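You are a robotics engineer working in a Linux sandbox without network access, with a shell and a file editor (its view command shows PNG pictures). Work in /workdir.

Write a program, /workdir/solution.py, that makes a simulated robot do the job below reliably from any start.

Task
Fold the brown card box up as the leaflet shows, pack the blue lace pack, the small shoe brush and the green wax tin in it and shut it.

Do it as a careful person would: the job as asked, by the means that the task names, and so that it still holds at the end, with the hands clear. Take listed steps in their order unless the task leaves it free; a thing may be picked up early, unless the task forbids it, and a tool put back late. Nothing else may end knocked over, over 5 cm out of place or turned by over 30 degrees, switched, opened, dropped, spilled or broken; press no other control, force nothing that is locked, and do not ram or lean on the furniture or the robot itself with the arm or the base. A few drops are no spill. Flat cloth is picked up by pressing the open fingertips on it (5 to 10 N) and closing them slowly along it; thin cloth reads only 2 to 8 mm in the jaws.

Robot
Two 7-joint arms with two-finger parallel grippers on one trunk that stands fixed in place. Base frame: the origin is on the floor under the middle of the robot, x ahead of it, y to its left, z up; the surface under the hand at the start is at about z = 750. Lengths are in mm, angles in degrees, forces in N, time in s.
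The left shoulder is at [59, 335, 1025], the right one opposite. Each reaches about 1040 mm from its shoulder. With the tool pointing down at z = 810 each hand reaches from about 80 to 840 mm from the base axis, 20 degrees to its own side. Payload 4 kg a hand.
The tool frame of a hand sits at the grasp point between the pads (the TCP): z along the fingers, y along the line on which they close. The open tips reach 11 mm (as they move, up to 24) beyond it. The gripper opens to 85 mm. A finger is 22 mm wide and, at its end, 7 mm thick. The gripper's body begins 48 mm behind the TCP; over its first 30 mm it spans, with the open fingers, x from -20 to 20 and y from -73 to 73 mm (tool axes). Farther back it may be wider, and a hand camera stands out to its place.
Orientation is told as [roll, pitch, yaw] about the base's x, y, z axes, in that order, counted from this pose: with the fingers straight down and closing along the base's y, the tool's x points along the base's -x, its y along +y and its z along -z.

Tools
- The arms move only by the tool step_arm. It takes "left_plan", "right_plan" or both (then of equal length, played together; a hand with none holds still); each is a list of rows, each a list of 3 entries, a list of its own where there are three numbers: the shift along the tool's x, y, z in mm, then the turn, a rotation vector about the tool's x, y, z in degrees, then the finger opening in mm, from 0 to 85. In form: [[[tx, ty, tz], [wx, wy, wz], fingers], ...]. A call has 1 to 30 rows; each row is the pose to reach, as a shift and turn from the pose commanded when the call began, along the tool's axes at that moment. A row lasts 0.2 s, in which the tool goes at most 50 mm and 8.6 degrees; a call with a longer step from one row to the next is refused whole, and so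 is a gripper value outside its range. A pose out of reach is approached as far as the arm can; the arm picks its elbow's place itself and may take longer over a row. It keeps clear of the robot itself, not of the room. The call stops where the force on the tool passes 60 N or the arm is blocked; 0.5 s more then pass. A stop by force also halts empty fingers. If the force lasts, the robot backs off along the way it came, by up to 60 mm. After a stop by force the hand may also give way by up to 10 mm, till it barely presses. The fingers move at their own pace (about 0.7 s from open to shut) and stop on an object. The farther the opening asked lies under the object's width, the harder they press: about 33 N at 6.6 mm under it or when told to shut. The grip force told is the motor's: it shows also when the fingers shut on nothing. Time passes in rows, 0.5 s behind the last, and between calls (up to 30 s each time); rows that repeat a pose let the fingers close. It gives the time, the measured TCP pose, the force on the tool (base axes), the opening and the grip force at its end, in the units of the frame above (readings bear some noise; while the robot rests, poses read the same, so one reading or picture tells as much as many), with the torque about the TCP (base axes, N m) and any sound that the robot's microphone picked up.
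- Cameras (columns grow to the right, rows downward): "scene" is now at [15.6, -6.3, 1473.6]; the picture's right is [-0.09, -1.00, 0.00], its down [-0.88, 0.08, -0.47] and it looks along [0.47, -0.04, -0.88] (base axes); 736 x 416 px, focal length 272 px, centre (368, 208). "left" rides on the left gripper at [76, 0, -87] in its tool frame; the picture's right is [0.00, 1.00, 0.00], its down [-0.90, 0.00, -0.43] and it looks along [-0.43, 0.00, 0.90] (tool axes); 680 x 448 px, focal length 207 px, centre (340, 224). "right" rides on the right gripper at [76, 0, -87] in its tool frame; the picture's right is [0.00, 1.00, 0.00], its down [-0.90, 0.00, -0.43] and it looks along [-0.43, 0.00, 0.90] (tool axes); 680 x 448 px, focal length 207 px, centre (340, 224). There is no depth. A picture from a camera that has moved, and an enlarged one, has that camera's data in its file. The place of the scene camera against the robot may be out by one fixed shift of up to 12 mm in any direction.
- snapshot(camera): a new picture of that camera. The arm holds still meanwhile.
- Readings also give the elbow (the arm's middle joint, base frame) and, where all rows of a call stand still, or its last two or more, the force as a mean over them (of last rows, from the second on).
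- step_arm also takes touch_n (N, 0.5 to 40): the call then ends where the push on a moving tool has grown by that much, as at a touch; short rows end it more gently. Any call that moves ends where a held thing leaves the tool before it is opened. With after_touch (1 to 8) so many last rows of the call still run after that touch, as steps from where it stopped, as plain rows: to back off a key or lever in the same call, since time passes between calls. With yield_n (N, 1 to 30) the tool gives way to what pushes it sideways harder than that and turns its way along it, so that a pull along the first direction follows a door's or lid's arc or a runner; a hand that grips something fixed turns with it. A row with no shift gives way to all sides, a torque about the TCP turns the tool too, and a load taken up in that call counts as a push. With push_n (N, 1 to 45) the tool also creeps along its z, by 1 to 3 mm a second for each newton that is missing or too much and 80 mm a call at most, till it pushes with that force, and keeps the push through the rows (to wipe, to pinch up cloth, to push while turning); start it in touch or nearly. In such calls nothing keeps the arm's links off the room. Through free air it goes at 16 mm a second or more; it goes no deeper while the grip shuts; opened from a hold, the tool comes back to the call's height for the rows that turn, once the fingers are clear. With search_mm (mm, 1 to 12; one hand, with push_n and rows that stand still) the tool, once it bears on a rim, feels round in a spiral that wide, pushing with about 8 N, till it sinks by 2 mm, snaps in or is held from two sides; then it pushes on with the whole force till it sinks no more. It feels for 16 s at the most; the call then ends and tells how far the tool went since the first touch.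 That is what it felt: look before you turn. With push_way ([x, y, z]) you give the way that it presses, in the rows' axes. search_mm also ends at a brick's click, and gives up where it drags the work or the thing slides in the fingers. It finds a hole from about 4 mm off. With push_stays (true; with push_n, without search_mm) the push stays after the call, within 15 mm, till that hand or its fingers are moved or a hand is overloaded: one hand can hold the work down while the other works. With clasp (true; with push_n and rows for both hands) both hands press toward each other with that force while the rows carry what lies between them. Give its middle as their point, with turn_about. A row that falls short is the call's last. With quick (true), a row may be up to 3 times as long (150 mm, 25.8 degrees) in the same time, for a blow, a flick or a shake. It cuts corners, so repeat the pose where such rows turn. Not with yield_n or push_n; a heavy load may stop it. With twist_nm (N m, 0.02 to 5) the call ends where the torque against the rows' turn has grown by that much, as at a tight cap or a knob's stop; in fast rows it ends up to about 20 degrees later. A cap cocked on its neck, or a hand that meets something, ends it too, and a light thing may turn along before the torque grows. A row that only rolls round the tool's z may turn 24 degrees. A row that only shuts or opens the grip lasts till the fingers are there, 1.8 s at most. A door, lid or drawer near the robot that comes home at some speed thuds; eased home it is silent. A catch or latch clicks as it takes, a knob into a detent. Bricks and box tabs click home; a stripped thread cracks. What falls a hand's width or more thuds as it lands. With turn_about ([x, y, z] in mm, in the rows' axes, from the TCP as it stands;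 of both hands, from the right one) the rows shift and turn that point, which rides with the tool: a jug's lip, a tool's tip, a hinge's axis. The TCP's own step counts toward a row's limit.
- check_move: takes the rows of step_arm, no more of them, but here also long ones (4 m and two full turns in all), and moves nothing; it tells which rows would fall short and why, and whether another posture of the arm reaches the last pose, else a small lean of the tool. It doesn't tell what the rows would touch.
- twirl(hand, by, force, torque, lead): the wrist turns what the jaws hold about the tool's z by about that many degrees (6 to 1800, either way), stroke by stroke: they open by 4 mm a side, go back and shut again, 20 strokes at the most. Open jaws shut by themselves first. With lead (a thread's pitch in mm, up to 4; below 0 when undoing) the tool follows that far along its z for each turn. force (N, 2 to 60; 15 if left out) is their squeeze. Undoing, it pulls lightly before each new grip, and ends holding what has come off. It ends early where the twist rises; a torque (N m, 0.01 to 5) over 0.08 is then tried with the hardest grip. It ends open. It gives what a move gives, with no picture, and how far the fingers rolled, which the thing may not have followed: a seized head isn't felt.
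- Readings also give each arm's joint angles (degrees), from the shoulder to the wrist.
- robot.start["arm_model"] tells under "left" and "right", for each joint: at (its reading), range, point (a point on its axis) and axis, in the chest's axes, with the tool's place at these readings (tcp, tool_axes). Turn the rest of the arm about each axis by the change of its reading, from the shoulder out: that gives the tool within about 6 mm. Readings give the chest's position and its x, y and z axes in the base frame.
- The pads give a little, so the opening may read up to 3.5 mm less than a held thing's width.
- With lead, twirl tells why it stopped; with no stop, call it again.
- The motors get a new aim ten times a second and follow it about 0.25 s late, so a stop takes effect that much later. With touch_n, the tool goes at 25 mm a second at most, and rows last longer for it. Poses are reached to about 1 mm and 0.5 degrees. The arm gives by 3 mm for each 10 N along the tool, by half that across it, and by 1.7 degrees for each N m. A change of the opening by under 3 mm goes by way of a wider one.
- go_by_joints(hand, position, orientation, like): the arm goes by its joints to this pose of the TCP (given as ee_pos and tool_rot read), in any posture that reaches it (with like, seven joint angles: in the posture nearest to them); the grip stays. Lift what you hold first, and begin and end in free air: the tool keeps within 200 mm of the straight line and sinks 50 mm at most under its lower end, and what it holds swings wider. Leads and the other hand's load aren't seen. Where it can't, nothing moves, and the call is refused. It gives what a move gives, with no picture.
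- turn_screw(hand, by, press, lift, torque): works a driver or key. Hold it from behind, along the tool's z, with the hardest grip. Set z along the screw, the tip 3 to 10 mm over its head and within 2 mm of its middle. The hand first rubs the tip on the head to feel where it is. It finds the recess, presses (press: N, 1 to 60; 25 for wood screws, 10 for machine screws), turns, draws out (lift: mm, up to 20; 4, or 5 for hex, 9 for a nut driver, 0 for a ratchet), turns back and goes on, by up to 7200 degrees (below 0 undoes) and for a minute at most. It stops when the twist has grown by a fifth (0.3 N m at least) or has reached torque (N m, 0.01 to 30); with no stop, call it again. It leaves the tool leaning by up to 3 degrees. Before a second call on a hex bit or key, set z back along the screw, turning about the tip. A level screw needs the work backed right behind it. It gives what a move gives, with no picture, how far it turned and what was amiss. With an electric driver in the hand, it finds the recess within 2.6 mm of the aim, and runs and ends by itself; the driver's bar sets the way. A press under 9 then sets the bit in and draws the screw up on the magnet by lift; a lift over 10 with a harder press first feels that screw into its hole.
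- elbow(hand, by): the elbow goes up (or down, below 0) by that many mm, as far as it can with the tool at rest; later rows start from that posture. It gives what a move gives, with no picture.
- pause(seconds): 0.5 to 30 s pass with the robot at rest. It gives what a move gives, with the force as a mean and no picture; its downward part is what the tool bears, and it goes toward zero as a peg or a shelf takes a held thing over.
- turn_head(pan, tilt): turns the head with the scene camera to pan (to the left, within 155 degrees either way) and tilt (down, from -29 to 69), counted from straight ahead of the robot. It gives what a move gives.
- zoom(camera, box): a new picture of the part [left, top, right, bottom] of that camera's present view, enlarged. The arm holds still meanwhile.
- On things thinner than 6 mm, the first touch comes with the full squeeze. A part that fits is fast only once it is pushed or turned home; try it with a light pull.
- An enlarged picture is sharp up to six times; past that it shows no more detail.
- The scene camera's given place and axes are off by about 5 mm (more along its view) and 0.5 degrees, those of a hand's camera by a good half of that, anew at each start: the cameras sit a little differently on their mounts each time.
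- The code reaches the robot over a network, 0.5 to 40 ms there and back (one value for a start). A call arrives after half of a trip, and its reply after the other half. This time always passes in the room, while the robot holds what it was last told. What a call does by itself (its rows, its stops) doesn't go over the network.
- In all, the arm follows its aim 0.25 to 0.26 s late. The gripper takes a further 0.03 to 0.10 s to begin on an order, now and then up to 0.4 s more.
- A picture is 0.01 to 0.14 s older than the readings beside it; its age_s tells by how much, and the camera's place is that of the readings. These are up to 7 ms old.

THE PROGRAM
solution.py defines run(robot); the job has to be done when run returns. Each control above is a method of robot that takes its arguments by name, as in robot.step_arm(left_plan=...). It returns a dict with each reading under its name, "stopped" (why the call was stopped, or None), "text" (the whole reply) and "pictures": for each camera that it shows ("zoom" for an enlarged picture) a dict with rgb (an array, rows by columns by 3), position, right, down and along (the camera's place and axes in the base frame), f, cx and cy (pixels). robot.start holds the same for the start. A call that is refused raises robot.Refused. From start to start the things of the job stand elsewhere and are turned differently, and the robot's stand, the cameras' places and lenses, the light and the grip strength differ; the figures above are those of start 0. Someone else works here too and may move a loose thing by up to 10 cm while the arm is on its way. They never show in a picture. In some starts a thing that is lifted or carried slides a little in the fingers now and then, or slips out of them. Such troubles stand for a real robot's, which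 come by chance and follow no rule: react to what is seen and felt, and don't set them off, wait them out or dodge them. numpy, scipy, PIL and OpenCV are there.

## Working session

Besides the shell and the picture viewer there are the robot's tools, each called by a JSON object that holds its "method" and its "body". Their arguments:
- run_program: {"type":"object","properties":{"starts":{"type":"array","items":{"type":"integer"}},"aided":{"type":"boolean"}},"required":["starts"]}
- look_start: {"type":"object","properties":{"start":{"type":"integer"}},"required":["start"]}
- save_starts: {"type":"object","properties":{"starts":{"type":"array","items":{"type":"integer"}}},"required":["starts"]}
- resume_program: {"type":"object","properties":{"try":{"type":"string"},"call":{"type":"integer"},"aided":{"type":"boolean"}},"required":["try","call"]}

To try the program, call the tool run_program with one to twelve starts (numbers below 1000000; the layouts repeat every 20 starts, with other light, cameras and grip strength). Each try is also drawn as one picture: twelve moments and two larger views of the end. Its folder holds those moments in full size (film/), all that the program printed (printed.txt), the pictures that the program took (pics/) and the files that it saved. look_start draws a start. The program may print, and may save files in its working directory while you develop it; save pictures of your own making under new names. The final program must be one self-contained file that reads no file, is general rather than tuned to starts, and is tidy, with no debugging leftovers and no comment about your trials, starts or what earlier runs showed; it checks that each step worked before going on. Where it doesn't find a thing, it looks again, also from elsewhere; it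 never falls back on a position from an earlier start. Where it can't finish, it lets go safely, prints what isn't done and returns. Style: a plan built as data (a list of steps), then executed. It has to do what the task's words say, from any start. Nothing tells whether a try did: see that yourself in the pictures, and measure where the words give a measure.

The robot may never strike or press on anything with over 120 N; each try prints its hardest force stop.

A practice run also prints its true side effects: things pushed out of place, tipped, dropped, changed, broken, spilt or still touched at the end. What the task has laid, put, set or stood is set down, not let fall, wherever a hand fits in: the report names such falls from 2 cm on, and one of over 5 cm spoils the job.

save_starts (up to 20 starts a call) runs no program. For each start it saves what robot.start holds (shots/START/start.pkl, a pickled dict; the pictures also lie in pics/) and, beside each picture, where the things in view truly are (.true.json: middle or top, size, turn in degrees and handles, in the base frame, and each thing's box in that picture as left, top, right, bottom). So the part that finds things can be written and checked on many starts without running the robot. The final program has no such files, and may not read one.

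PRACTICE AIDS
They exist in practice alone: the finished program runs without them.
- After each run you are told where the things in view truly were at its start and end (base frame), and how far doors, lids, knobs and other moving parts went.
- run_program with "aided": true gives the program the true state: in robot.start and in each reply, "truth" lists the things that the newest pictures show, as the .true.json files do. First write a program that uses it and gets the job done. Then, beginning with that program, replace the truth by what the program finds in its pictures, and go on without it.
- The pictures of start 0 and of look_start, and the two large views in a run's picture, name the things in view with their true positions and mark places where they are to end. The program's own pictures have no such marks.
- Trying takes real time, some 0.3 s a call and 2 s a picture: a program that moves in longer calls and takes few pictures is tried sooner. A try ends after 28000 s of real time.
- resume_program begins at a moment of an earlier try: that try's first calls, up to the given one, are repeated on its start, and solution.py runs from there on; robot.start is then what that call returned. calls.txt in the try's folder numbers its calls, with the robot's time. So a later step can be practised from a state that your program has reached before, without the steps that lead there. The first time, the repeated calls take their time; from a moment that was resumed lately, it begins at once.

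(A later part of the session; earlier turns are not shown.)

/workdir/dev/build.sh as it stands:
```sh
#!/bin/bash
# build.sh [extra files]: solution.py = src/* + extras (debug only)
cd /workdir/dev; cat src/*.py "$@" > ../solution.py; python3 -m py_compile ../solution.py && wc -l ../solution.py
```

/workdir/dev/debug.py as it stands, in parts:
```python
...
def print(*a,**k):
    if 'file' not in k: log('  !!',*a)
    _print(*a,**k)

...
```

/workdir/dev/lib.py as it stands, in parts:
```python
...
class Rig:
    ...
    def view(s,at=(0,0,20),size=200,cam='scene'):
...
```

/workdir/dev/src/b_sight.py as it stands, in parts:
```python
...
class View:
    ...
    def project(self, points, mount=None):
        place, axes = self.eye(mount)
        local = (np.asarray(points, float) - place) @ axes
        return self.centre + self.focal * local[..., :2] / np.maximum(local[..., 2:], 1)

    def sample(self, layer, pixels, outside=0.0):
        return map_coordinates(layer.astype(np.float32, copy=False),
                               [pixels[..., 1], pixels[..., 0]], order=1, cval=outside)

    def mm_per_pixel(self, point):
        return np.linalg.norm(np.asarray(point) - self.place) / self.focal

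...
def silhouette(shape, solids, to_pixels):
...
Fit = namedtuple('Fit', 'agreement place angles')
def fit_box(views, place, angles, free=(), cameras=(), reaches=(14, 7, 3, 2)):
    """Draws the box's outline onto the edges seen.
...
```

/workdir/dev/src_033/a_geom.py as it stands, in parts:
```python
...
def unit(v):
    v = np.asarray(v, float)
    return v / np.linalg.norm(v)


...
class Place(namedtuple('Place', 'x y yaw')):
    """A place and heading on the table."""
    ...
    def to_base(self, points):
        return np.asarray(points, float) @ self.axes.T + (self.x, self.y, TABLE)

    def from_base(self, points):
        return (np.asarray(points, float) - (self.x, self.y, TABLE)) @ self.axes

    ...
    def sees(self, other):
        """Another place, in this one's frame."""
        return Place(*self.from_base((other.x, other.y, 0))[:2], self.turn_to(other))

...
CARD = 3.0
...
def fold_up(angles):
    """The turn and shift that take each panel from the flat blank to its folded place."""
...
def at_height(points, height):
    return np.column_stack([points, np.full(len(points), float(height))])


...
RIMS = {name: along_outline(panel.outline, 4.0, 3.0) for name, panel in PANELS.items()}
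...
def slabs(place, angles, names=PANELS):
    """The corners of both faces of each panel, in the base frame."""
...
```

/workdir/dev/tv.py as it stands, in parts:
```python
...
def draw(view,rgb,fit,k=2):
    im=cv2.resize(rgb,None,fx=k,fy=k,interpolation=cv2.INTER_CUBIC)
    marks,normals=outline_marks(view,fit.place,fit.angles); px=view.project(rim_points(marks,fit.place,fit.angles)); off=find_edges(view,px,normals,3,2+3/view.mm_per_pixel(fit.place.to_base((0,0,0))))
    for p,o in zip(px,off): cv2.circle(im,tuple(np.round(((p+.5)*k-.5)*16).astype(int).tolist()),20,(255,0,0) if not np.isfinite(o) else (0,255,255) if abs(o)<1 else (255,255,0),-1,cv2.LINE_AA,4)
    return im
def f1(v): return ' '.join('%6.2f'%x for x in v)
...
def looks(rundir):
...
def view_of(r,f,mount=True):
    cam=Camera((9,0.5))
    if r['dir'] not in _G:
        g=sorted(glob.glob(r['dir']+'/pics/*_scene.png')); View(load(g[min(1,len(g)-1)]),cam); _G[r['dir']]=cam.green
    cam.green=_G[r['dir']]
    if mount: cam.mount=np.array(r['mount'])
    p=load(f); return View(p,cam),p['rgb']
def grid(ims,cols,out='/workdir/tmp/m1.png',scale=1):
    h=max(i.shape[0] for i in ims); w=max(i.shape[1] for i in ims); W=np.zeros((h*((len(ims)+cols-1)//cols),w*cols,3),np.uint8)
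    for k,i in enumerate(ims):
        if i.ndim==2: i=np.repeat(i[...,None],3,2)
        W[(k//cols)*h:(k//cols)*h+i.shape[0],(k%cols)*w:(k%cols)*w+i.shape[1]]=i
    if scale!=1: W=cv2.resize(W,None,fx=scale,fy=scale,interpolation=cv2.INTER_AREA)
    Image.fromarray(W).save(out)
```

```bash
cd /workdir/dev; ./build.sh; cp -r src src_035; cd ../runs; awk '/^== pack the small/,/^== ok: pack the small/' 035_start149/log.txt | cut -c1-150 | head -80
```

```text
1725 ../solution.py
== pack the small shoe brush #212
   #213 seek t=394 L[-37 423 248] F[0 0 0] w0.0 e297 
  @214 look a1.00 0.2s box[434 -73 -0] err[-3.2 -1.1 0.2] | BW=32/38 WT=81/86 LID=11/3 FL=46/53
     item blue  g0 s0.68 [416 -50 -2] [-3 1 12 1]
     item small g0 s1.32 [504 166 2] [-1 0 10 -1]
     item green g0 s0.93 [633 213 0] [-2 -1 10 -0]
   #216 pick_up t=397 L[67 239 108] F[-1 0 1] w54.5 e162 
     item small g0 s1.14 [499 167 2] [4 -1 10 -1]
   #218 pick_up t=398 L[65 240 39] F[0 -0 0] w54.5 e145 
   #219 pick_up t=399 L[65 241 8] F[0 0 0] w54.5 e141 
   #220 pick_up t=402 L[65 241 8] F[-0 -0 -0] w27.7 e141 
   #221 pack t=405 L[-25 -33 73] F[-0 0 -0] w27.7 e39 
     stopped: stopped in row 13 (left hand): the force on the tool changed by as much as was asked; the commanded pose now l
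   #222 set_down t=408 L[-25 -34 11] F[-0 0 1] w27.7 e18 
   #223 set_down t=410 L[-25 -34 11] F[-0 0 0] w37.9 e18 
   #224 set_down t=411 L[-26 -34 121] F[-1 0 -1] w37.9 e53 
   #225 packed t=415 L[-36 423 248] F[-1 0 -1] w0.1 e293 
  @226 look a1.00 0.2s box[434 -73 -0] err[-3.3 -1.2 0.2] | BW=32/38 WT=81/86 LID=11/3 FL=46/53
     item small g3 s0.62 [417 -109 -4] [-5 3 13 4]
  !! Trying to pack the small shoe brush: the small shoe brush does not lie in its place in the box.
   #228 park t=417 L[0 241 168] F[0 0 0] w0.1 R[0 -290 245] F[0 1 -1] w0.0 e228 
   #229 seek t=419 L[-36 423 248] F[-0 -1 -0] w0.1 e294 
  @230 look a1.00 0.2s box[434 -73 -0] err[-3.3 -1.2 0.1] | BW=32/38 WT=81/86 LID=11/3 FL=46/53
     item blue  g0 s0.68 [416 -50 -2] [-3 1 12 1]
     item small g0 s0.42 [734 -42 26] [-322 -64 13 -26]
     item green g0 s0.93 [633 213 0] [-2 -1 10 -0]
     item small g3 s0.62 [415 -109 -4] [-3 3 13 4]
   #233 pick_up t=423 L[-19 -36 108] F[1 -0 -0] w41.6 e45 
     item small g3 s0.62 [406 -106 0] [6 -0 13 0]
   #235 pick_up t=424 L[-28 -33 64] F[1 1 -0] w41.6 e36 
   #236 pick_up t=427 L[-28 -33 12] F[0 1 -0] w41.6 e18 
   #237 pick_up t=428 L[-28 -33 12] F[1 -0 -1] w28.0 e18 
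   #238 pack t=430 L[-26 -34 72] F[-0 -0 -0] w28.0 e37 
     stopped: stopped in row 13 (left hand): the force on the tool changed by as much as was asked; the commanded pose now l
   #239 set_down t=433 L[-27 -34 12] F[-1 -1 0] w28.0 e18 
   #240 set_down t=434 L[-27 -35 12] F[0 0 0] w38.1 e18 
   #241 set_down t=436 L[-27 -34 122] F[0 0 0] w38.1 e55 
   #242 packed t=439 L[-34 423 251] F[-0 0 -0] w0.0 e290 
  @243 look a1.00 0.2s box[434 -73 -0] err[-3.3 -1.3 0.1] | BW=32/38 WT=81/86 LID=11/3 FL=46/53
     item small g3 s0.63 [417 -109 -2] [-4 2 13 2]
  !! Trying to pack the small shoe brush: the small shoe brush does not lie in its place in the box.
   #245 park t=441 L[1 240 170] F[-0 0 0] w0.0 R[0 -290 245] F[0 -1 -1] w0.0 e229 
   #246 seek t=444 L[-35 421 251] F[-0 -0 -0] w0.0 e295 
  @247 look a1.00 0.2s box[434 -73 -0] err[-3.3 -1.1 0.1] | BW=32/38 WT=81/86 LID=11/3 FL=46/53
     item blue  g0 s0.68 [418 -50 -2] [-5 1 12 1]
     item small g0 s0.42 [734 -42 26] [-321 -65 13 -26]
     item green g0 s0.93 [633 213 0] [-2 -1 10 -0]
     item small g3 s0.63 [417 -109 -2] [-4 2 13 2]
   #250 pick_up t=448 L[-18 -36 109] F[1 -0 0] w42.0 e44 
     item small g3 s0.62 [406 -106 0] [7 -1 13 0]
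   #252 pick_up t=449 L[-26 -33 65] F[0 -1 -0] w42.0 e37 
   #253 pick_up t=452 L[-27 -32 12] F[0 0 0] w42.0 e17 
   #254 pick_up t=454 L[-27 -32 12] F[-0 1 0] w28.0 e17 
   #255 pack t=455 L[-27 -33 72] F[-0 0 1] w28.0 e37 
     stopped: stopped in row 13 (left hand): the force on the tool changed by as much as was asked; the commanded pose now l
   #256 set_down t=458 L[-26 -34 12] F[0 0 1] w28.0 e20 
   #257 set_down t=460 L[-26 -34 12] F[-0 0 0] w37.9 e18 
   #258 set_down t=462 L[-28 -35 120] F[-1 -1 1] w37.9 e55 
   #259 packed t=465 L[-36 424 249] F[0 1 0] w0.1 e294 
  @260 look a1.00 0.2s box[434 -73 -0] err[-3.4 -1.4 0.1] | BW=32/38 WT=81/86 LID=11/3 FL=46/53
     item small g3 s0.64 [417 -109 -2] [-4 2 13 2]
  !! Trying to pack the small shoe brush: the small shoe brush does not lie in its place in the box.
   #262 park t=467 L[-1 241 170] F[0 1 -0] w0.1 R[0 -290 245] F[-0 -0 -0] w0.0 e231 
   #263 seek t=470 L[-34 422 248] F[-0 0 0] w0.1 e290 
  @264 look a1.00 0.2s box[434 -73 -0] err[-3.3 -1.2 0.2] | BW=32/38 WT=81/86 LID=11/3 FL=46/53
     item blue  g0 s0.68 [416 -50 -2] [-3 1 12 1]
     item small g0 s0.42 [734 -42 26] [-321 -65 13 -26]
     item green g0 s0.93 [633 213 0] [-2 -1 10 -0]
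     item small g3 s0.64 [417 -109 -4] [-4 2 13 4]
   #267 pick_up t=473 L[-18 -37 108] F[1 -1 -0] w41.7 e49 
     item small g3 s0.61 [408 -106 0] [5 -1 13 0]
   #269 pick_up t=475 L[-25 -33 64] F[-0 -0 0] w41.8 e35 
   #270 pick_up t=478 L[-26 -33 12] F[-1 -1 -1] w41.4 e19 
   #271 pick_up t=480 L[-26 -33 12] F[0 -0 1] w28.0 e19 
   #272 pack t=482 L[-27 -33 72] F[-0 -0 0] w28.0 e36 
     stopped: stopped in row 13 (left hand): the force on the tool changed by as much as was asked; the commanded pose now l
   #273 set_down t=485 L[-27 -33 12] F[1 1 -0] w28.0 e20 
   #274 set_down t=486 L[-27 -33 12] F[-0 -0 0] w38.2 e20 
   #275 set_down t=488 L[-26 -33 123] F[1 1 0] w38.2 e57 
   #276 packed t=491 L[-34 424 249] F[-1 0 0] w0.0 e294 
```

```bash
cd /workdir/runs; for n in 141 142 143 145 146 148 149 150 151; do echo "--- $n"; awk '/^== fold the near wing/,/^== ok: fold the flap/' 035_start$n/log.txt | grep -E "squeeze_wing|WN=|WF=" | awk '/squeeze_wing/{k++; if(k%11==5||k%11==7) print; next} {print}' | cut -c1-170; done | head -120
```

```text
--- 141
   #147 squeeze_wing t=284 L[1 73 10] F[7 -1 9] w9.5 R[-70 -68 148] F[-10 -1 2] w10.6 e84 
   #150 squeeze_wing t=289 L[-1 73 10] F[4 -1 9] w9.6 R[-70 -69 148] F[-7 -1 0] w10.0 e84 
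  @156 look a1.00 0.5s box[482 -72 4] err[-2.8 0.4 0.1] | BW=36/40 WT=81/89 IW=99/92 WN=92/?
   #174 squeeze_wing t=338 L[-5 73 9] F[-1 1 10] w9.5 R[80 -59 148] F[0 -1 0] w26.4 e91 
   #177 squeeze_wing t=344 L[-5 73 9] F[-1 1 12] w9.5 R[80 -60 148] F[0 -1 1] w27.2 e91 
  @181 look a0.99 0.5s box[433 -70 -0] err[-2.8 0.8 0.0] | BW=37/41 WT=81/89 IW=99/91 WF=88/?
--- 142
   #148 squeeze_wing t=281 L[2 72 12] F[2 1 1] w9.6 R[-71 -68 148] F[-0 -0 0] w8.3 e91 
   #151 squeeze_wing t=286 L[-4 72 12] F[1 1 12] w9.2 R[-80 -61 148] F[-1 -1 1] w27.2 e92 
  @159 look a0.97 0.5s box[484 -78 4] err[-3.3 0.3 -0.2] | BW=37/41 WN=102/?
   #174 squeeze_wing t=332 L[-6 72 11] F[-1 -0 13] w9.6 R[84 -62 148] F[3 -1 0] w27.2 e97 
   #177 squeeze_wing t=338 L[-6 72 11] F[-1 1 12] w9.9 R[81 -61 148] F[1 -1 1] w27.1 e95 
  @184 look a1.00 0.5s box[433 -77 1] err[-2.8 -0.1 -0.5] | BW=37/42 WF=80/?
--- 143
   #149 squeeze_wing t=282 L[2 70 11] F[8 -1 7] w10.0 R[-70 -68 148] F[-8 -1 2] w10.4 e59 
   #152 squeeze_wing t=288 L[0 70 10] F[5 -1 7] w9.7 R[-69 -69 148] F[-8 -1 2] w5.4 e55 
  @158 look a0.94 0.4s box[482 -127 4] err[-3.1 2.2 -0.2] | BW=38/42 WT=81/87 IW=99/94 WN=100/?
   #176 squeeze_wing t=338 L[-5 70 9] F[-2 -0 10] w9.8 R[78 -60 147] F[0 -1 -0] w26.8 e65 
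   #179 squeeze_wing t=344 L[-4 70 9] F[-2 -0 8] w9.1 R[78 -61 147] F[0 -1 0] w27.2 e66 
  @183 look a1.00 0.5s box[433 -121 -0] err[-2.6 1.7 0.2] | BW=38/43 WT=81/87 IW=99/94 WF=94/?
--- 145
   #151 squeeze_wing t=276 L[0 71 11] F[6 -2 8] w10.1 R[-72 -68 148] F[-7 -1 1] w10.0 e81 
   #154 squeeze_wing t=282 L[-1 71 11] F[5 -1 9] w9.8 R[-72 -68 148] F[-7 -1 1] w8.3 e82 
  @160 look a1.00 0.4s box[485 -73 4] err[-1.9 0.5 -0.1] | BW=37/42 WT=81/86 IW=99/94 WN=90/?
   #178 squeeze_wing t=331 L[-7 72 10] F[-2 0 10] w9.7 R[80 -59 147] F[1 -0 1] w27.2 e84 
   #180 squeeze_wing t=335 L[-8 71 10] F[-6 1 11] w9.7 R[67 -69 149] F[5 -1 0] w8.2 e85 
  @186 look a0.99 0.5s box[433 -73 0] err[-1.7 0.6 -0.4] | BW=38/42 WT=81/86 IW=99/94 WF=92/?
--- 146
   #151 squeeze_wing t=298 L[2 70 10] F[7 -2 8] w10.2 R[-70 -68 148] F[-10 -1 0] w11.5 e79 
   #154 squeeze_wing t=303 L[1 70 10] F[5 -2 8] w9.4 R[-70 -69 148] F[-8 -1 1] w9.9 e78 
  @160 look a0.92 0.5s box[483 -80 5] err[0.3 1.8 0.2] | WT=81/90 IW=99/90 WN=86/?
   #178 squeeze_wing t=352 L[-4 71 9] F[-2 1 10] w9.3 R[78 -59 147] F[0 -2 -0] w27.1 e77 
   #181 squeeze_wing t=357 L[-4 71 9] F[-1 0 9] w9.0 R[78 -59 148] F[0 -0 0] w27.2 e81 
  @185 look a0.99 0.5s box[432 -76 1] err[-2.2 1.1 0.4] | WT=81/90 IW=99/90 WF=94/?
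--- 148
   #145 squeeze_wing t=292 L[5 73 10] F[7 -3 8] w9.4 R[-70 -68 148] F[-9 -0 1] w10.5 e93 
   #148 squeeze_wing t=298 L[3 73 9] F[5 -2 6] w9.6 R[-70 -68 148] F[-7 -0 4] w10.6 e90 
  @154 look a1.00 0.4s box[492 -79 4] err[-2.7 0.5 -0.4] | BW=36/40 WN=86/?
   #172 squeeze_wing t=347 L[-2 73 8] F[-1 0 8] w9.3 R[80 -59 147] F[0 0 0] w27.6 e94 
   #175 squeeze_wing t=353 L[-2 73 8] F[-2 1 6] w9.1 R[81 -60 147] F[1 -1 -0] w27.3 e95 
  @179 look a0.99 0.5s box[440 -80 0] err[-2.7 -0.7 -0.4] | WF=92/?
--- 149
   #151 squeeze_wing t=280 L[-0 71 11] F[6 -2 8] w10.1 R[-70 -68 149] F[-8 -0 1] w11.8 e79 
   #154 squeeze_wing t=286 L[-2 72 11] F[3 -1 9] w9.7 R[-69 -68 149] F[-5 -1 1] w8.7 e78 
  @160 look a1.00 0.5s box[485 -75 4] err[-3.6 0.9 0.1] | BW=36/41 WT=81/87 IW=99/94 WN=92/?
   #178 squeeze_wing t=335 L[-6 72 10] F[-2 0 11] w9.5 R[79 -60 147] F[-0 -0 0] w27.3 e81 
   #181 squeeze_wing t=340 L[-6 72 10] F[-2 1 8] w9.8 R[79 -60 147] F[0 -0 0] w27.5 e82 
  @185 look a0.99 0.4s box[433 -73 -0] err[-3.8 0.3 0.1] | WT=81/87 IW=99/94 WF=88/?
--- 150
   #149 squeeze_wing t=297 L[-1 73 13] F[7 -2 8] w9.9 R[-72 -67 147] F[-9 -1 2] w12.6 e85 
   #152 squeeze_wing t=302 L[-2 73 13] F[5 -2 8] w10.1 R[-71 -68 148] F[-8 -2 1] w11.1 e84 
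  @158 look a0.99 0.6s box[486 -71 3] err[-3.9 0.7 -0.3] | BW=36/40 WT=81/87 IW=99/94 WN=84/?
   #176 squeeze_wing t=351 L[-9 74 12] F[-4 0 10] w9.5 R[80 -60 147] F[0 -0 0] w27.1 e88 
   #179 squeeze_wing t=356 L[-8 74 11] F[-2 1 13] w9.5 R[80 -60 147] F[0 0 0] w27.2 e85 
  @183 look a0.99 0.5s box[431 -71 -0] err[-2.9 1.8 0.1] | BW=36/41 WT=81/87 IW=99/93 WF=76/?
   #198 squeeze_wing t=390 L[-7 70 11] F[-3 -1 11] w9.9 R[71 -68 150] F[5 -1 -0] w10.8 e81 
   #201 squeeze_wing t=396 L[-6 71 12] F[-1 -1 13] w9.1 R[88 -63 152] F[0 -1 0] w36.3 e84 
  @204 look a0.99 0.5s box[432 -73 -0] err[-2.8 1.0 0.1] | WT=81/87 IW=99/94 WF=86/?
--- 151
   #156 squeeze_wing t=306 L[-2 74 9] F[7 -3 6] w10.0 R[-71 -67 147] F[-9 -1 2] w13.0 e79 
   #159 squeeze_wing t=311 L[-2 74 10] F[7 -1 7] w9.9 R[-69 -69 148] F[-8 -1 1] w11.4 e78 
  @165 look a0.93 0.4s box[477 -74 4] err[0.5 1.1 0.2] | WT=81/89 IW=99/92 WN=84/?
   #183 squeeze_wing t=362 L[-7 71 8] F[-0 -0 6] w9.5 R[78 -61 148] F[-1 0 -1] w26.9 e80 
   #186 squeeze_wing t=368 L[-7 71 8] F[-1 0 7] w9.3 R[78 -60 148] F[0 -1 -0] w27.3 e86 
  @190 look a0.98 0.4s box[431 -76 0] err[-1.9 0.1 -0.0] | BW=36/41 WT=81/89 IW=99/92 WF=90/?
```

```bash
cd /workdir/runs; awk '/^== stand the sides/,/^== ok: fold the front ears/' 035_start144/log.txt | cut -c1-190 | head -50; echo; grep -h "left the tool" 035*/log.txt | head; for n in 141 143 146; do awk '/^== fold the front ears/,/^== ok: fold the back ears/' 035_start$n/log.txt | grep -E "fold_ear |@" | cut -c1-170; done
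```

```text
== stand the sides upright #59
   #60 bring_box t=90 R[-14 81 5] F[-0 -1 -1] w57.9 e308 
  @61 look a1.00 0.2s box[408 -191 -0] err[-1.7 1.3 0.3] | 
   #62 leave_slots t=92 R[-1 79 17] F[0 0 -0] w65.7 e308 
   #63 leave_slots t=93 R[-2 71 61] F[-0 -0 0] w65.7 e308 
   #64 park t=95 L[1 241 172] F[-1 0 -0] w0.2 R[-3 -220 261] F[1 1 -1] w0.0 e308 
  @65 look a1.00 0.2s box[407 -191 -0] err[-1.1 1.2 0.1] | 
   #66 press_floor t=98 R[1 -36 17] F[1 0 0] w0.0 e308 
   #67 press_floor t=99 R[-1 -35 8] F[-1 -2 23] w0.0 e308 
   #68 over_bend t=102 L[139 37 52] F[-0 0 1] w0.2 R[-0 -35 8] F[-1 -2 25] w0.0 e213 
   #69 over_bend t=103 L[138 40 24] F[-0 -1 1] w0.2 R[-1 -35 8] F[-1 -3 24] w0.0 e219 
   #70 over_bend t=106 L[65 40 23] F[8 3 11] w0.2 R[-1 -35 8] F[-2 -2 24] w0.0 e236 
   #72 over_bend t=115 L[122 39 103] F[-0 0 1] w0.2 R[-1 -35 8] F[-1 -2 24] w0.0 e224 
   #73 over_bend t=116 L[3 132 107] F[1 -0 0] w0.2 R[-1 -35 8] F[-1 -2 25] w0.0 e173 
   #74 over_bend t=119 L[-137 31 45] F[0 0 1] w0.2 R[-1 -35 8] F[-2 -3 25] w0.0 e84 
   #75 over_bend t=119 L[-136 30 25] F[1 0 -1] w0.2 R[-1 -35 8] F[-0 -2 24] w0.0 e68 
   #76 over_bend t=122 L[-59 31 23] F[-12 9 15] w0.2 R[0 -35 8] F[-0 -2 24] w0.0 e78 
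   #78 over_bend t=131 L[-119 31 106] F[-1 -0 -0] w0.2 R[1 -36 8] F[1 -2 24] w0.0 e130 
   #79 over_bend t=133 L[3 130 113] F[1 1 -1] w0.2 R[1 -36 8] F[1 -2 24] w0.0 e175 
   #80 leave_floor t=134 R[-5 -33 104] F[-0 0 -0] w0.0 e175 
   #81 park t=136 L[1 238 172] F[0 -0 0] w0.2 R[-3 -220 261] F[0 -1 0] w0.0 e310 
  @82 look a1.00 0.9s box[409 -191 -0] err[-2.7 1.2 0.5] | SF=86/? SN=90/? EbF=-14/-12 EbN=-32/-32 EfF=-12/-12 EfN=-32/-32
== ok: stand the sides upright t=136 elbow 310 force 25 L [11 22 -24 104 -5 48 130] R [-78 39 -90 96 24 81 76]
== fold the front ears in #82
  @83 look a1.00 0.2s box[409 -191 -0] err[-2.7 1.4 0.5] | 
   #84 press_floor t=140 R[-1 -36 14] F[1 0 0] w0.0 e305 
   #85 press_floor t=141 R[-1 -37 8] F[-4 -6 28] w0.0 e305 
   #86 fold_ears t=142 L[-1 138 132] F[-1 -0 0] w0.2 R[-1 -37 8] F[-4 -5 29] w0.0 e183 
   #87 fold_ear t=144 L[-136 95 93] F[0 -0 0] w0.2 R[-1 -37 8] F[-4 -6 29] w0.0 e170 
   #88 fold_ear t=148 L[-72 60 20] F[-15 23 1] w0.2 R[8 -42 10] F[9 -4 16] w0.0 e116 
     stopped: stopped (right hand): the force on the tool passed its limit at 60 N (the readings are from after the stop); t
   #90 fold_ear t=151 L[-6 142 104] F[-0 -1 -0] w0.2 R[9 -43 10] F[1 -0 0] w0.0 e198 
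   #91 fold_ear t=153 L[121 116 84] F[1 -0 -0] w0.2 R[9 -43 10] F[0 -1 1] w0.0 e164 
  !! Trying to fold the front ears in: the left hand fell 14 mm short.
   #92 let_go t=154 R[15 -59 34] F[0 0 0] w10.3 e164 
  !! Drawing the hands back: the right hand fell 15 mm short.
   #93 park t=156 L[-5 251 170] F[0 1 -0] w0.2 R[4 -222 271] F[-1 -0 -0] w0.0 e312 
  @96 look a1.00 1.9s box[449 -235 -3] err[-1.4 1.5 -0.3] | EfF=-12/-12 EfN=94/7
  !! Trying to fold the front ears in: the far front ear stands at only -12 degrees.
   #97 park t=159 L[-6 248 167] F[1 -0 0] w0.2 R[3 -225 273] F[0 0 -1] w0.0 e282 
  !! Drawing the hands back: the right hand fell 14 mm short.
  @98 look a1.00 0.2s box[449 -235 -3] err[-1.4 1.5 -0.3] | EfN=94/7
   #99 grip_side t=161 R[101 -67 77] F[0 -1 1] w34.0 e282 
  !! Trying to fold the front ears in: the right hand fell 15 mm short.
   #100 let_go t=163 R[108 -81 105] F[0 1 -1] w44.0 e282 
  !! Drawing the hands back: the right hand fell 17 mm short.
   #101 park t=165 L[-6 248 167] F[0 -1 2] w0.2 R[-1 -226 276] F[0 -1 -0] w0.0 e282 
  !! Trying to fold the front ears in: the right hand fell 17 mm short.
  @102 look a1.00 0.2s box[449 -235 -3] err[-1.3 1.5 -0.3] | EfN=94/7
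   #103 grip_side t=167 R[105 -66 77] F[-0 0 -0] w34.0 e282 

     stopped: stopped in row 3 (left hand): the held thing left the tool; the commanded pose is now the measured one
     stopped: stopped in row 3 (left hand): the held thing left the tool; the commanded pose is now the measured one
     stopped: stopped in row 3 (left hand): the held thing left the tool; the commanded pose is now the measured one
     stopped: stopped in row 7 (left hand): the held thing left the tool; the commanded pose is now the measured one
     stopped: stopped in row 6 (right hand): the held thing left the tool; the commanded pose is now the measured one
     stopped: stopped in row 5 (right hand): the held thing left the tool; the commanded pose is now the measured one
     stopped: stopped in row 5 (right hand): the held thing left the tool; the commanded pose is now the measured one
     stopped: stopped in row 7 (left hand): the held thing left the tool; the commanded pose is now the measured one
     stopped: stopped in row 1 (left hand): the held thing left the tool; the commanded pose is now the measured one
     stopped: stopped in row 4 (left hand): the held thing left the tool; the commanded pose is now the measured one
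  @63 look a1.00 0.2s box[435 -140 -1] err[-0.6 1.3 0.4] | 
   #67 fold_ear t=123 L[-136 99 90] F[-0 0 -1] w0.0 R[1 -35 8] F[-3 -4 24] w0.0 e204 
   #68 fold_ear t=127 L[-58 39 26] F[1 -0 -0] w0.0 R[4 -36 8] F[1 -4 24] w0.0 e146 
   #70 fold_ear t=133 L[1 130 107] F[0 0 -0] w0.0 R[4 -36 8] F[-1 -4 24] w0.0 e232 
   #71 fold_ear t=134 L[129 104 93] F[-1 0 -0] w0.0 R[4 -36 8] F[-0 -5 24] w0.0 e194 
   #72 fold_ear t=138 L[59 39 21] F[-0 1 0] w0.0 R[4 -36 8] F[-0 -4 23] w0.0 e148 
   #74 fold_ear t=143 L[2 131 103] F[0 -0 -0] w0.0 R[4 -36 8] F[0 -5 25] w0.0 e229 
  @77 look a0.99 0.9s box[437 -140 -3] err[0.0 1.1 -0.4] | SN=90/82 EfF=92/85 EfN=90/89
  @78 look a0.99 0.2s box[437 -140 -3] err[0.0 1.2 -0.3] | SN=90/82 EfF=92/85
   #82 fold_ear t=155 L[1 49 3] F[-3 2 16] w0.0 R[-130 -95 88] F[-0 -0 -1] w0.0 e187 
   #83 fold_ear t=159 L[1 49 3] F[-2 3 15] w0.0 R[-61 -42 25] F[2 -1 0] w0.0 e187 
   #85 fold_ear t=164 L[1 49 3] F[-2 4 16] w0.0 R[0 -130 107] F[0 -0 -0] w0.0 e187 
   #86 fold_ear t=165 L[2 49 3] F[-2 2 16] w0.0 R[126 -100 92] F[-0 0 0] w0.0 e187 
   #87 fold_ear t=169 L[2 49 3] F[-2 2 15] w0.0 R[62 -42 24] F[-0 -0 1] w0.0 e187 
   #89 fold_ear t=175 L[2 49 3] F[-2 2 17] w0.0 R[3 -129 106] F[0 -1 -1] w0.0 e187 
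  @92 look a1.00 0.8s box[436 -139 -3] err[-0.3 1.2 -0.4] | EbF=88/87 EbN=86/86 EfF=92/85
  @65 look a1.00 0.2s box[433 -194 -1] err[-1.0 2.4 -0.4] | 
   #69 fold_ear t=121 L[-136 95 90] F[-0 -1 0] w0.0 R[1 -35 8] F[-3 -2 24] w0.0 e166 
   #70 fold_ear t=125 L[-59 38 24] F[0 1 0] w0.0 R[4 -37 8] F[0 -4 21] w0.0 e111 
   #72 fold_ear t=130 L[0 129 104] F[-1 -1 0] w0.0 R[4 -37 8] F[0 -3 22] w0.0 e195 
   #73 fold_ear t=131 L[129 106 90] F[-0 0 1] w0.0 R[4 -37 8] F[2 -3 22] w0.0 e154 
   #74 fold_ear t=135 L[59 37 23] F[-1 0 1] w0.0 R[4 -37 8] F[1 -4 22] w0.0 e109 
   #76 fold_ear t=140 L[0 129 106] F[-1 0 0] w0.0 R[4 -36 8] F[1 -3 22] w0.0 e191 
  @79 look a0.99 0.8s box[436 -196 -2] err[-0.6 2.5 0.3] | SN=90/83 EfF=82/84 EfN=92/91
  @80 look a0.99 0.2s box[437 -196 -2] err[-0.6 2.5 0.3] | SN=90/83
   #84 fold_ear t=152 L[0 49 3] F[-5 3 16] w0.0 R[-131 -91 91] F[0 -0 1] w0.0 e149 
   #85 fold_ear t=156 L[0 49 3] F[-4 3 16] w0.0 R[-61 -43 24] F[-0 0 -1] w0.0 e149 
   #87 fold_ear t=161 L[0 48 3] F[-4 3 15] w0.0 R[-1 -130 106] F[-2 -1 -1] w0.0 e149 
   #88 fold_ear t=162 L[1 48 3] F[-4 2 16] w0.0 R[126 -100 91] F[-2 0 -1] w0.0 e149 
   #89 fold_ear t=166 L[1 48 3] F[-4 3 14] w0.0 R[61 -44 24] F[-0 -0 -0] w0.0 e149 
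   #91 fold_ear t=172 L[1 48 3] F[-3 2 16] w0.0 R[1 -132 104] F[0 0 1] w0.0 e149 
  @94 look a1.00 0.6s box[437 -196 -2] err[-0.4 2.8 0.3] | EbF=86/85 EbN=86/86
  @67 look a1.00 0.2s box[417 -120 -1] err[-1.0 1.9 -0.1] | 
   #71 fold_ear t=138 L[-136 93 89] F[-0 0 -0] w0.0 R[2 -34 8] F[-1 2 26] w0.0 e230 
   #72 fold_ear t=142 L[-59 36 24] F[1 -0 0] w0.0 R[5 -37 8] F[0 -3 24] w0.0 e174 
   #74 fold_ear t=147 L[1 128 105] F[-1 -0 0] w0.0 R[5 -37 8] F[1 -3 26] w0.0 e265 
   #75 fold_ear t=148 L[130 100 92] F[-0 -1 0] w0.0 R[5 -37 8] F[2 -3 26] w0.0 e228 
   #76 fold_ear t=152 L[60 40 22] F[-1 0 0] w0.0 R[5 -37 8] F[0 -3 26] w0.0 e182 
   #78 fold_ear t=157 L[2 132 104] F[-0 0 -0] w0.0 R[5 -37 8] F[1 -4 25] w0.0 e265 
  @81 look a0.99 0.8s box[420 -122 -3] err[0.0 1.2 0.1] | EfF=92/82 EfN=90/91
  @82 look a0.99 0.2s box[420 -122 -3] err[0.0 1.3 0.1] | EfF=92/82
   #86 fold_ear t=168 L[2 51 3] F[-1 5 16] w0.0 R[-133 -88 89] F[0 -0 0] w0.0 e218 
   #87 fold_ear t=172 L[2 51 3] F[0 5 16] w0.0 R[-62 -44 23] F[0 -1 -1] w0.0 e218 
   #89 fold_ear t=177 L[2 51 3] F[0 4 16] w0.0 R[1 -129 105] F[0 -0 0] w0.0 e218 
   #90 fold_ear t=179 L[2 51 3] F[-0 5 17] w0.0 R[129 -97 91] F[-1 0 0] w0.0 e216 
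   #91 fold_ear t=183 L[2 50 3] F[-0 5 16] w0.0 R[61 -46 22] F[-1 -1 -0] w0.0 e214 
   #93 fold_ear t=188 L[2 50 3] F[-0 4 16] w0.0 R[-0 -130 103] F[1 -1 1] w0.0 e214 
  @96 look a1.00 0.7s box[419 -124 -3] err[-0.1 1.5 0.1] | EbF=88/86 EbN=88/87 EfF=92/82
```

```bash
cd /workdir/dev; cat > /tmp/t1.py <<'E'
exec(open('/workdir/dev/tv.py').read())
ims=[]
for run,n in (('035_start149',214),('035_start150',158)):
    r,f=[x for x in looks('/workdir/runs/'+run) if x[0]['n']==n][0]
    v,rgb=view_of(r,f)
    print(run,r['box'],r['truebox'],r['true'],r['mount'])
    tb=Place(*r['truebox']); A={**r['folds'],**r['true']}
    ims.append(draw(v,rgb,Fit(0,Place(*r['box']),r['folds']),2)[:,200:1250])
    ims.append(draw(v,rgb,Fit(0,tb,A),2)[:,200:1250])
grid(ims,2,scale=0.9)
E
python3 /tmp/t1.py
```

```text
035_start149 [434.24682503318644, -72.89085508004008, -0.15388571410459687] [431.0, -74.0, 0.0] {'back wall': 38.5, 'far side': 89.1, 'near side': 90.1, 'far back ear': 86.0, 'near back ear': 86.9, 'front wall': 89.4, 'wall top': 86.5, 'lid': 3.0, 'flap': 53.2, 'far wing': 89.7, 'near wing': 91.1} [4.294450429064416, -3.9579669345209116, -7.493351319827411, 0.1818918943887382, 0.29183027178041504, 0.0030442834034876626]
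035_start150 [485.88988445451895, -70.50282196843742, 3.26329206154173] [482.0, -70.0, 3.0] {'back wall': 39.9, 'far side': 89.2, 'near side': 90.2, 'far back ear': 86.9, 'near back ear': 86.3, 'far front ear': 89.6, 'near front ear': 89.6, 'front wall': 89.7, 'wall top': 87.0, 'inner wall': 93.6, 'flap': 1.2} [3.1263315697753615, -2.3499235198929003, -16.241089868073985, 0.18122847598802203, -0.03946627414468626, 0.21381728002006722]
```

View /workdir/tmp/m1.png

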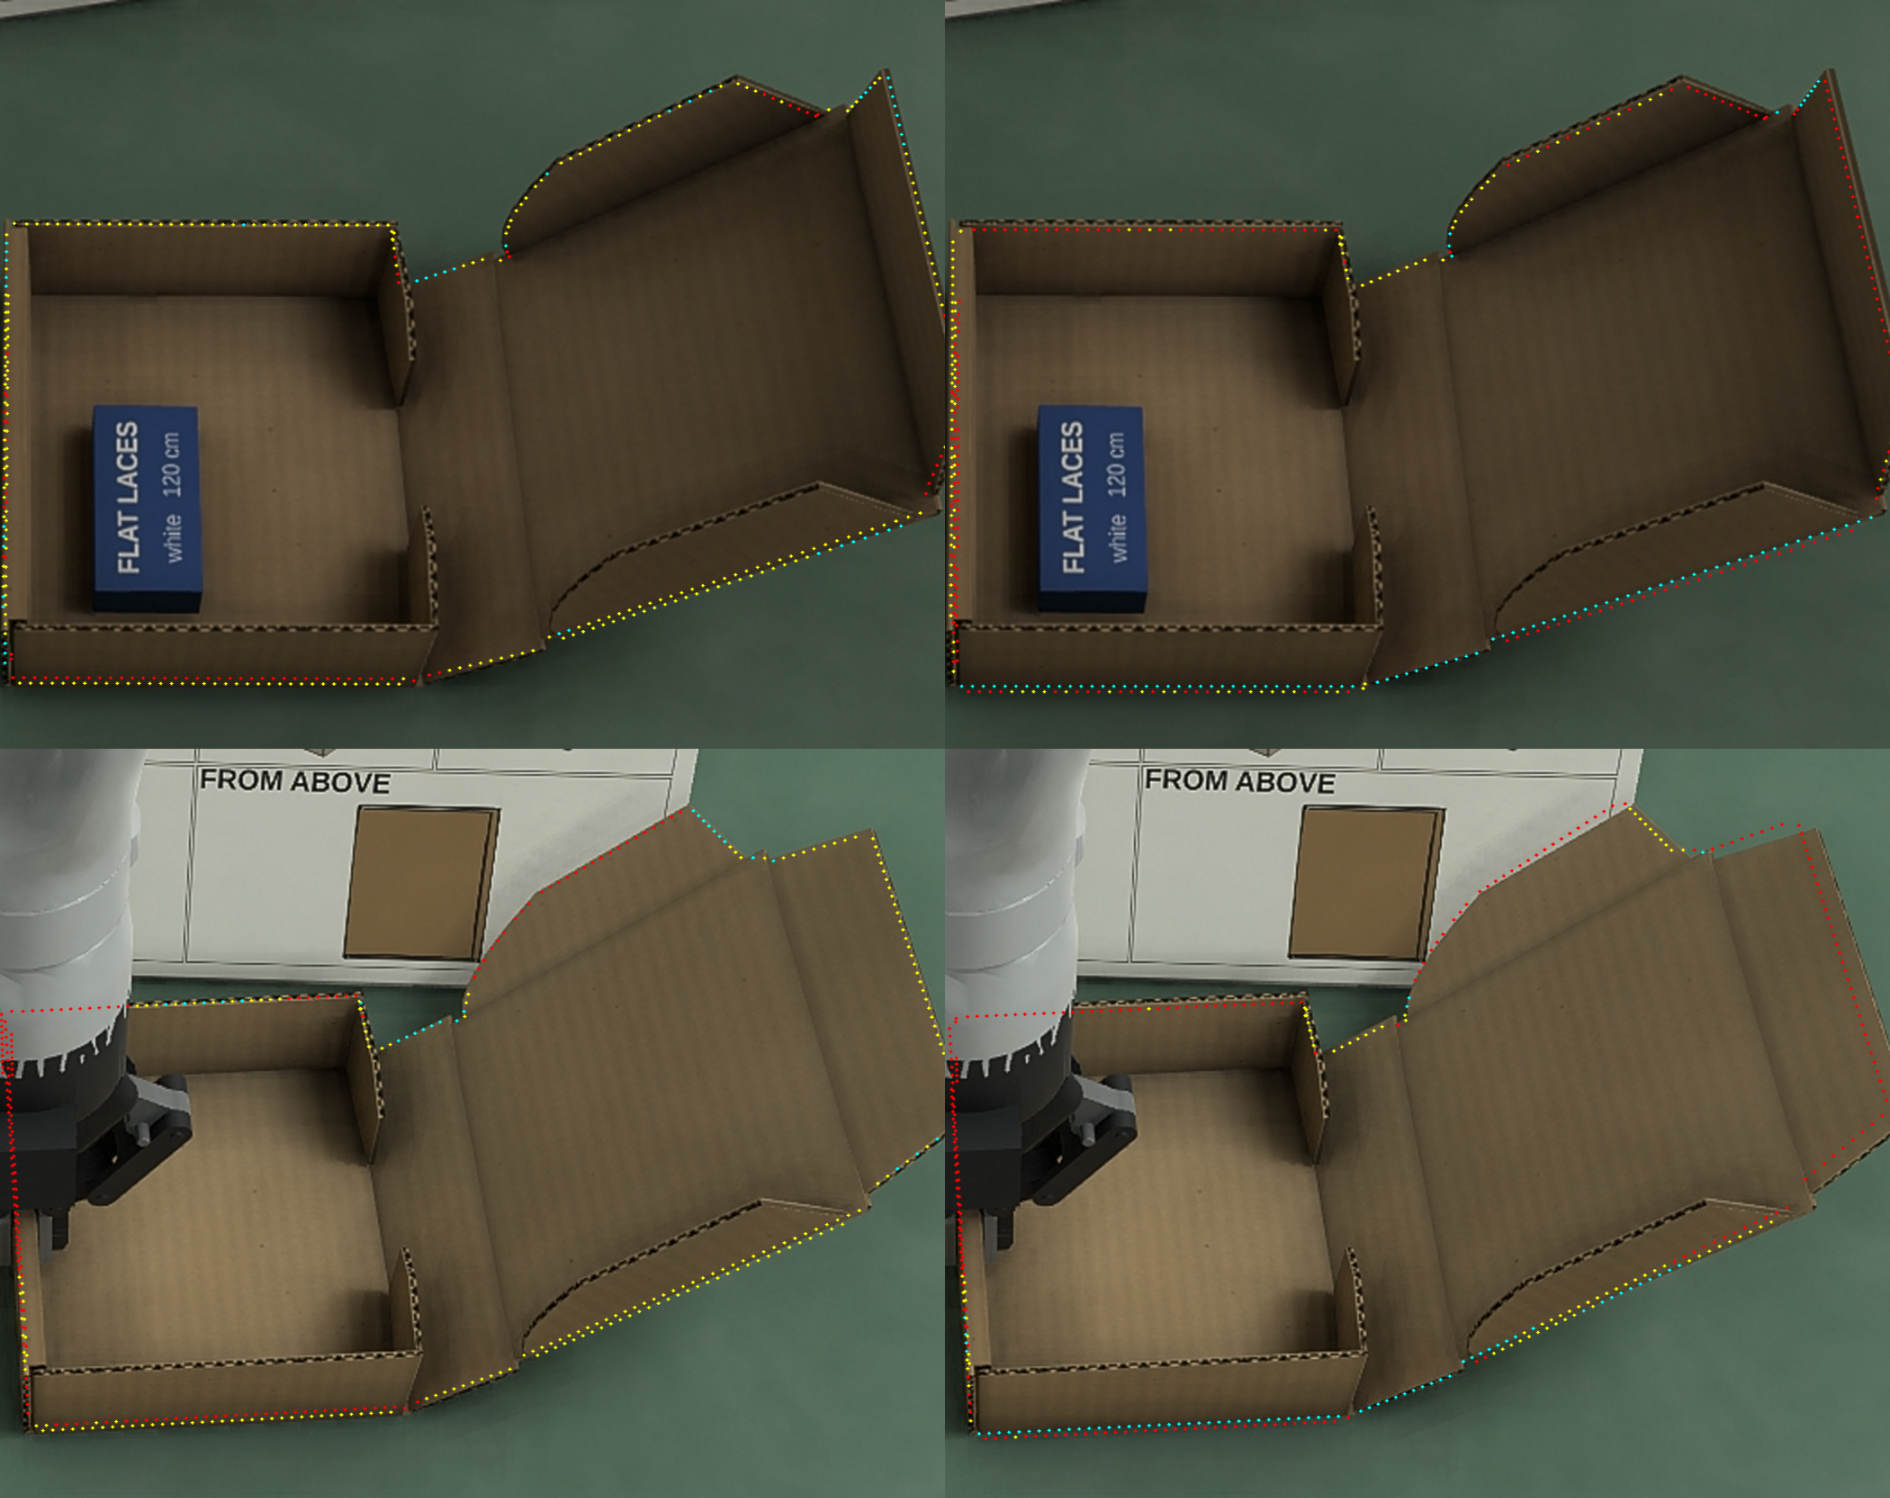

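```bash
cd /workdir/dev; cat > /tmp/t2.py <<'E'
exec(open('/workdir/dev/tv.py').read())
import sys
MODE=float(sys.argv[1])
def outline_marks(view, place, angles):
    shape = silhouette(view.shape, slabs(place, angles), view.project)
    eye = place.from_base(view.eye()[0])
    gap = 2 + CARD / view.mm_per_pixel(place.to_base((0, 0, 0)))
    marks, normals = {}, []
    for name, (axes, shift) in fold_up(angles).items():
        points, ways = RIMS[name]
        middle = np.append(points.mean(0), 0)
        sight = unit(eye - axes @ middle - shift)
        facing = sight @ axes[:, 2]
        rim = at_height(points, CARD * (facing > 0))
        out = ways[:, ::-1] * (1, -1)
        out = at_height(out * np.sign(((points - middle[:2]) * out).sum(1))[:, None], 0) @ axes.T
        lit = (out[:, 2] > 0.4) & (out @ sight > 0)
        rim[lit, 2] += MODE * CARD * (-1 if facing > 0 else 1)
        pixels, ahead, inside = (view.project(place.to_base(flat @ axes.T + shift))
                                 for flat in (rim, rim + at_height(ways, 0), middle))
        normal = (ahead - pixels)[:, ::-1] * (1, -1)
        normal /= np.linalg.norm(normal, axis=1)[:, None] + 1e-9
        depth = ((pixels - inside) * normal).sum(1)
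        normal *= np.sign(depth)[:, None]
        bare = np.all([view.sample(shape, pixels + d * normal, 1) < 0.5
                       for d in (gap, gap + 3)], 0) & (np.abs(depth) > 2.5)
        marks[name] = rim[bare]
        normals.append(normal[bare])
    return marks, np.vstack(normals)
from collections import defaultdict
R=defaultdict(list)
for d in sorted(glob.glob('/workdir/runs/035_start*')):
    if d[-3:] in ('144',): continue
    seen=set()
    for r,f in looks(d):
        if not r['truebox']: continue
        F=r['folds']
        st='flat' if F['far side']<10 else 'sides' if F['front wall']<10 else 'front' if F['back wall']<10 else 'back' if max(F['near wing'],F['far wing'])<10 else 'wings' if F['flap']<10 else 'flap' if F['back wall']<50 else 'shut'
        if sum(s==st for s,_ in seen)>=2: continue
        seen.add((st,r['n']))
        v,rgb=view_of(r,f); A=dict(F); free=()
        if st in('back','wings','flap'): A['back wall']+=A['lid']-3; A['lid']=3; free=('back wall',)
        if A['front wall']>80: A['wall top']=87; A['inner wall']=93
        fit=fit_box([v],Place(*r['box']),A,free)
        e=fit.place.sees(Place(*r['truebox']))
        R[st].append((*e,fit.angles['back wall']-r['true'].get('back wall',np.nan)))
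for k,v in R.items(): print(MODE,k,len(v),f1(np.nanmean(v,0)),'|',f1(np.nanstd(v,0)))
E
(python3 /tmp/t2.py 0; python3 /tmp/t2.py 0.6) > /tmp/o1 2>&1 & python3 /tmp/t2.py 1 >/tmp/o2 2>&1; wait; grep -v -i warn /tmp/o1 /tmp/o2 | cut -d: -f2-
```

```text
  for k,v in R.items(): print(MODE,k,len(v),f1(np.nanmean(v,0)),'|',f1(np.nanstd(v,0)))
  var = nanvar(a, axis=axis, dtype=dtype, out=out, ddof=ddof,
0.0 flat 11  -0.22   1.58   0.07   0.19 |   0.62   0.78   0.18   0.12
0.0 sides 22  -0.58   1.52   0.04   0.52 |   0.85   0.67   0.20   0.18
0.0 front 22  -1.26   1.02   0.24   0.16 |   0.96   0.75   0.33   0.13
0.0 back 19  -1.69   0.84  -0.08  -0.06 |   1.09   0.83   0.41   2.87
0.0 wings 18  -1.95   0.89   0.17  -0.25 |   1.34   0.56   0.28   0.67
0.0 flap 18  -1.58  -0.04   0.67   0.86 |   0.60   0.64   0.62   1.15
0.0 shut 7  -1.37   0.41  -0.06    nan |   0.47   0.60   0.24    nan
  for k,v in R.items(): print(MODE,k,len(v),f1(np.nanmean(v,0)),'|',f1(np.nanstd(v,0)))
  var = nanvar(a, axis=axis, dtype=dtype, out=out, ddof=ddof,
0.6 flat 11  -0.22   1.58   0.07   0.19 |   0.62   0.78   0.18   0.12
0.6 sides 22  -0.57   1.52   0.04   0.52 |   0.76   0.67   0.20   0.18
0.6 front 22  -0.33   1.04   0.04   0.16 |   0.61   0.73   0.25   0.13
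0.6 back 19  -0.61   1.01  -0.10   0.54 |   0.65   0.72   0.27   2.92
0.6 wings 18  -0.77   0.89  -0.02  -0.03 |   0.81   0.59   0.22   0.55
0.6 flap 18  -0.72  -0.73   0.72   1.18 |   0.60   0.67   0.61   1.15
0.6 shut 7  -1.06  -0.43  -0.08    nan |   0.55   0.77   0.24    nan
  for k,v in R.items(): print(MODE,k,len(v),f1(np.nanmean(v,0)),'|',f1(np.nanstd(v,0)))
  var = nanvar(a, axis=axis, dtype=dtype, out=out, ddof=ddof,
1.0 flat 11  -0.22   1.58   0.07   0.19 |   0.62   0.78   0.18   0.12
1.0 sides 22  -0.62   1.52   0.04   0.52 |   0.73   0.67   0.20   0.18
1.0 front 22   0.00   1.19  -0.03   0.16 |   0.54   0.68   0.24   0.13
1.0 back 19  -0.19   1.10  -0.07   0.74 |   0.51   0.61   0.35   2.80
1.0 wings 18  -0.40   0.93  -0.04   0.08 |   0.68   0.56   0.23   0.54
1.0 flap 18  -0.22  -1.06   0.62   1.61 |   0.64   0.60   0.63   1.07
1.0 shut 7  -1.94  -0.57  -0.15    nan |   1.10   0.75   0.25    nan
```

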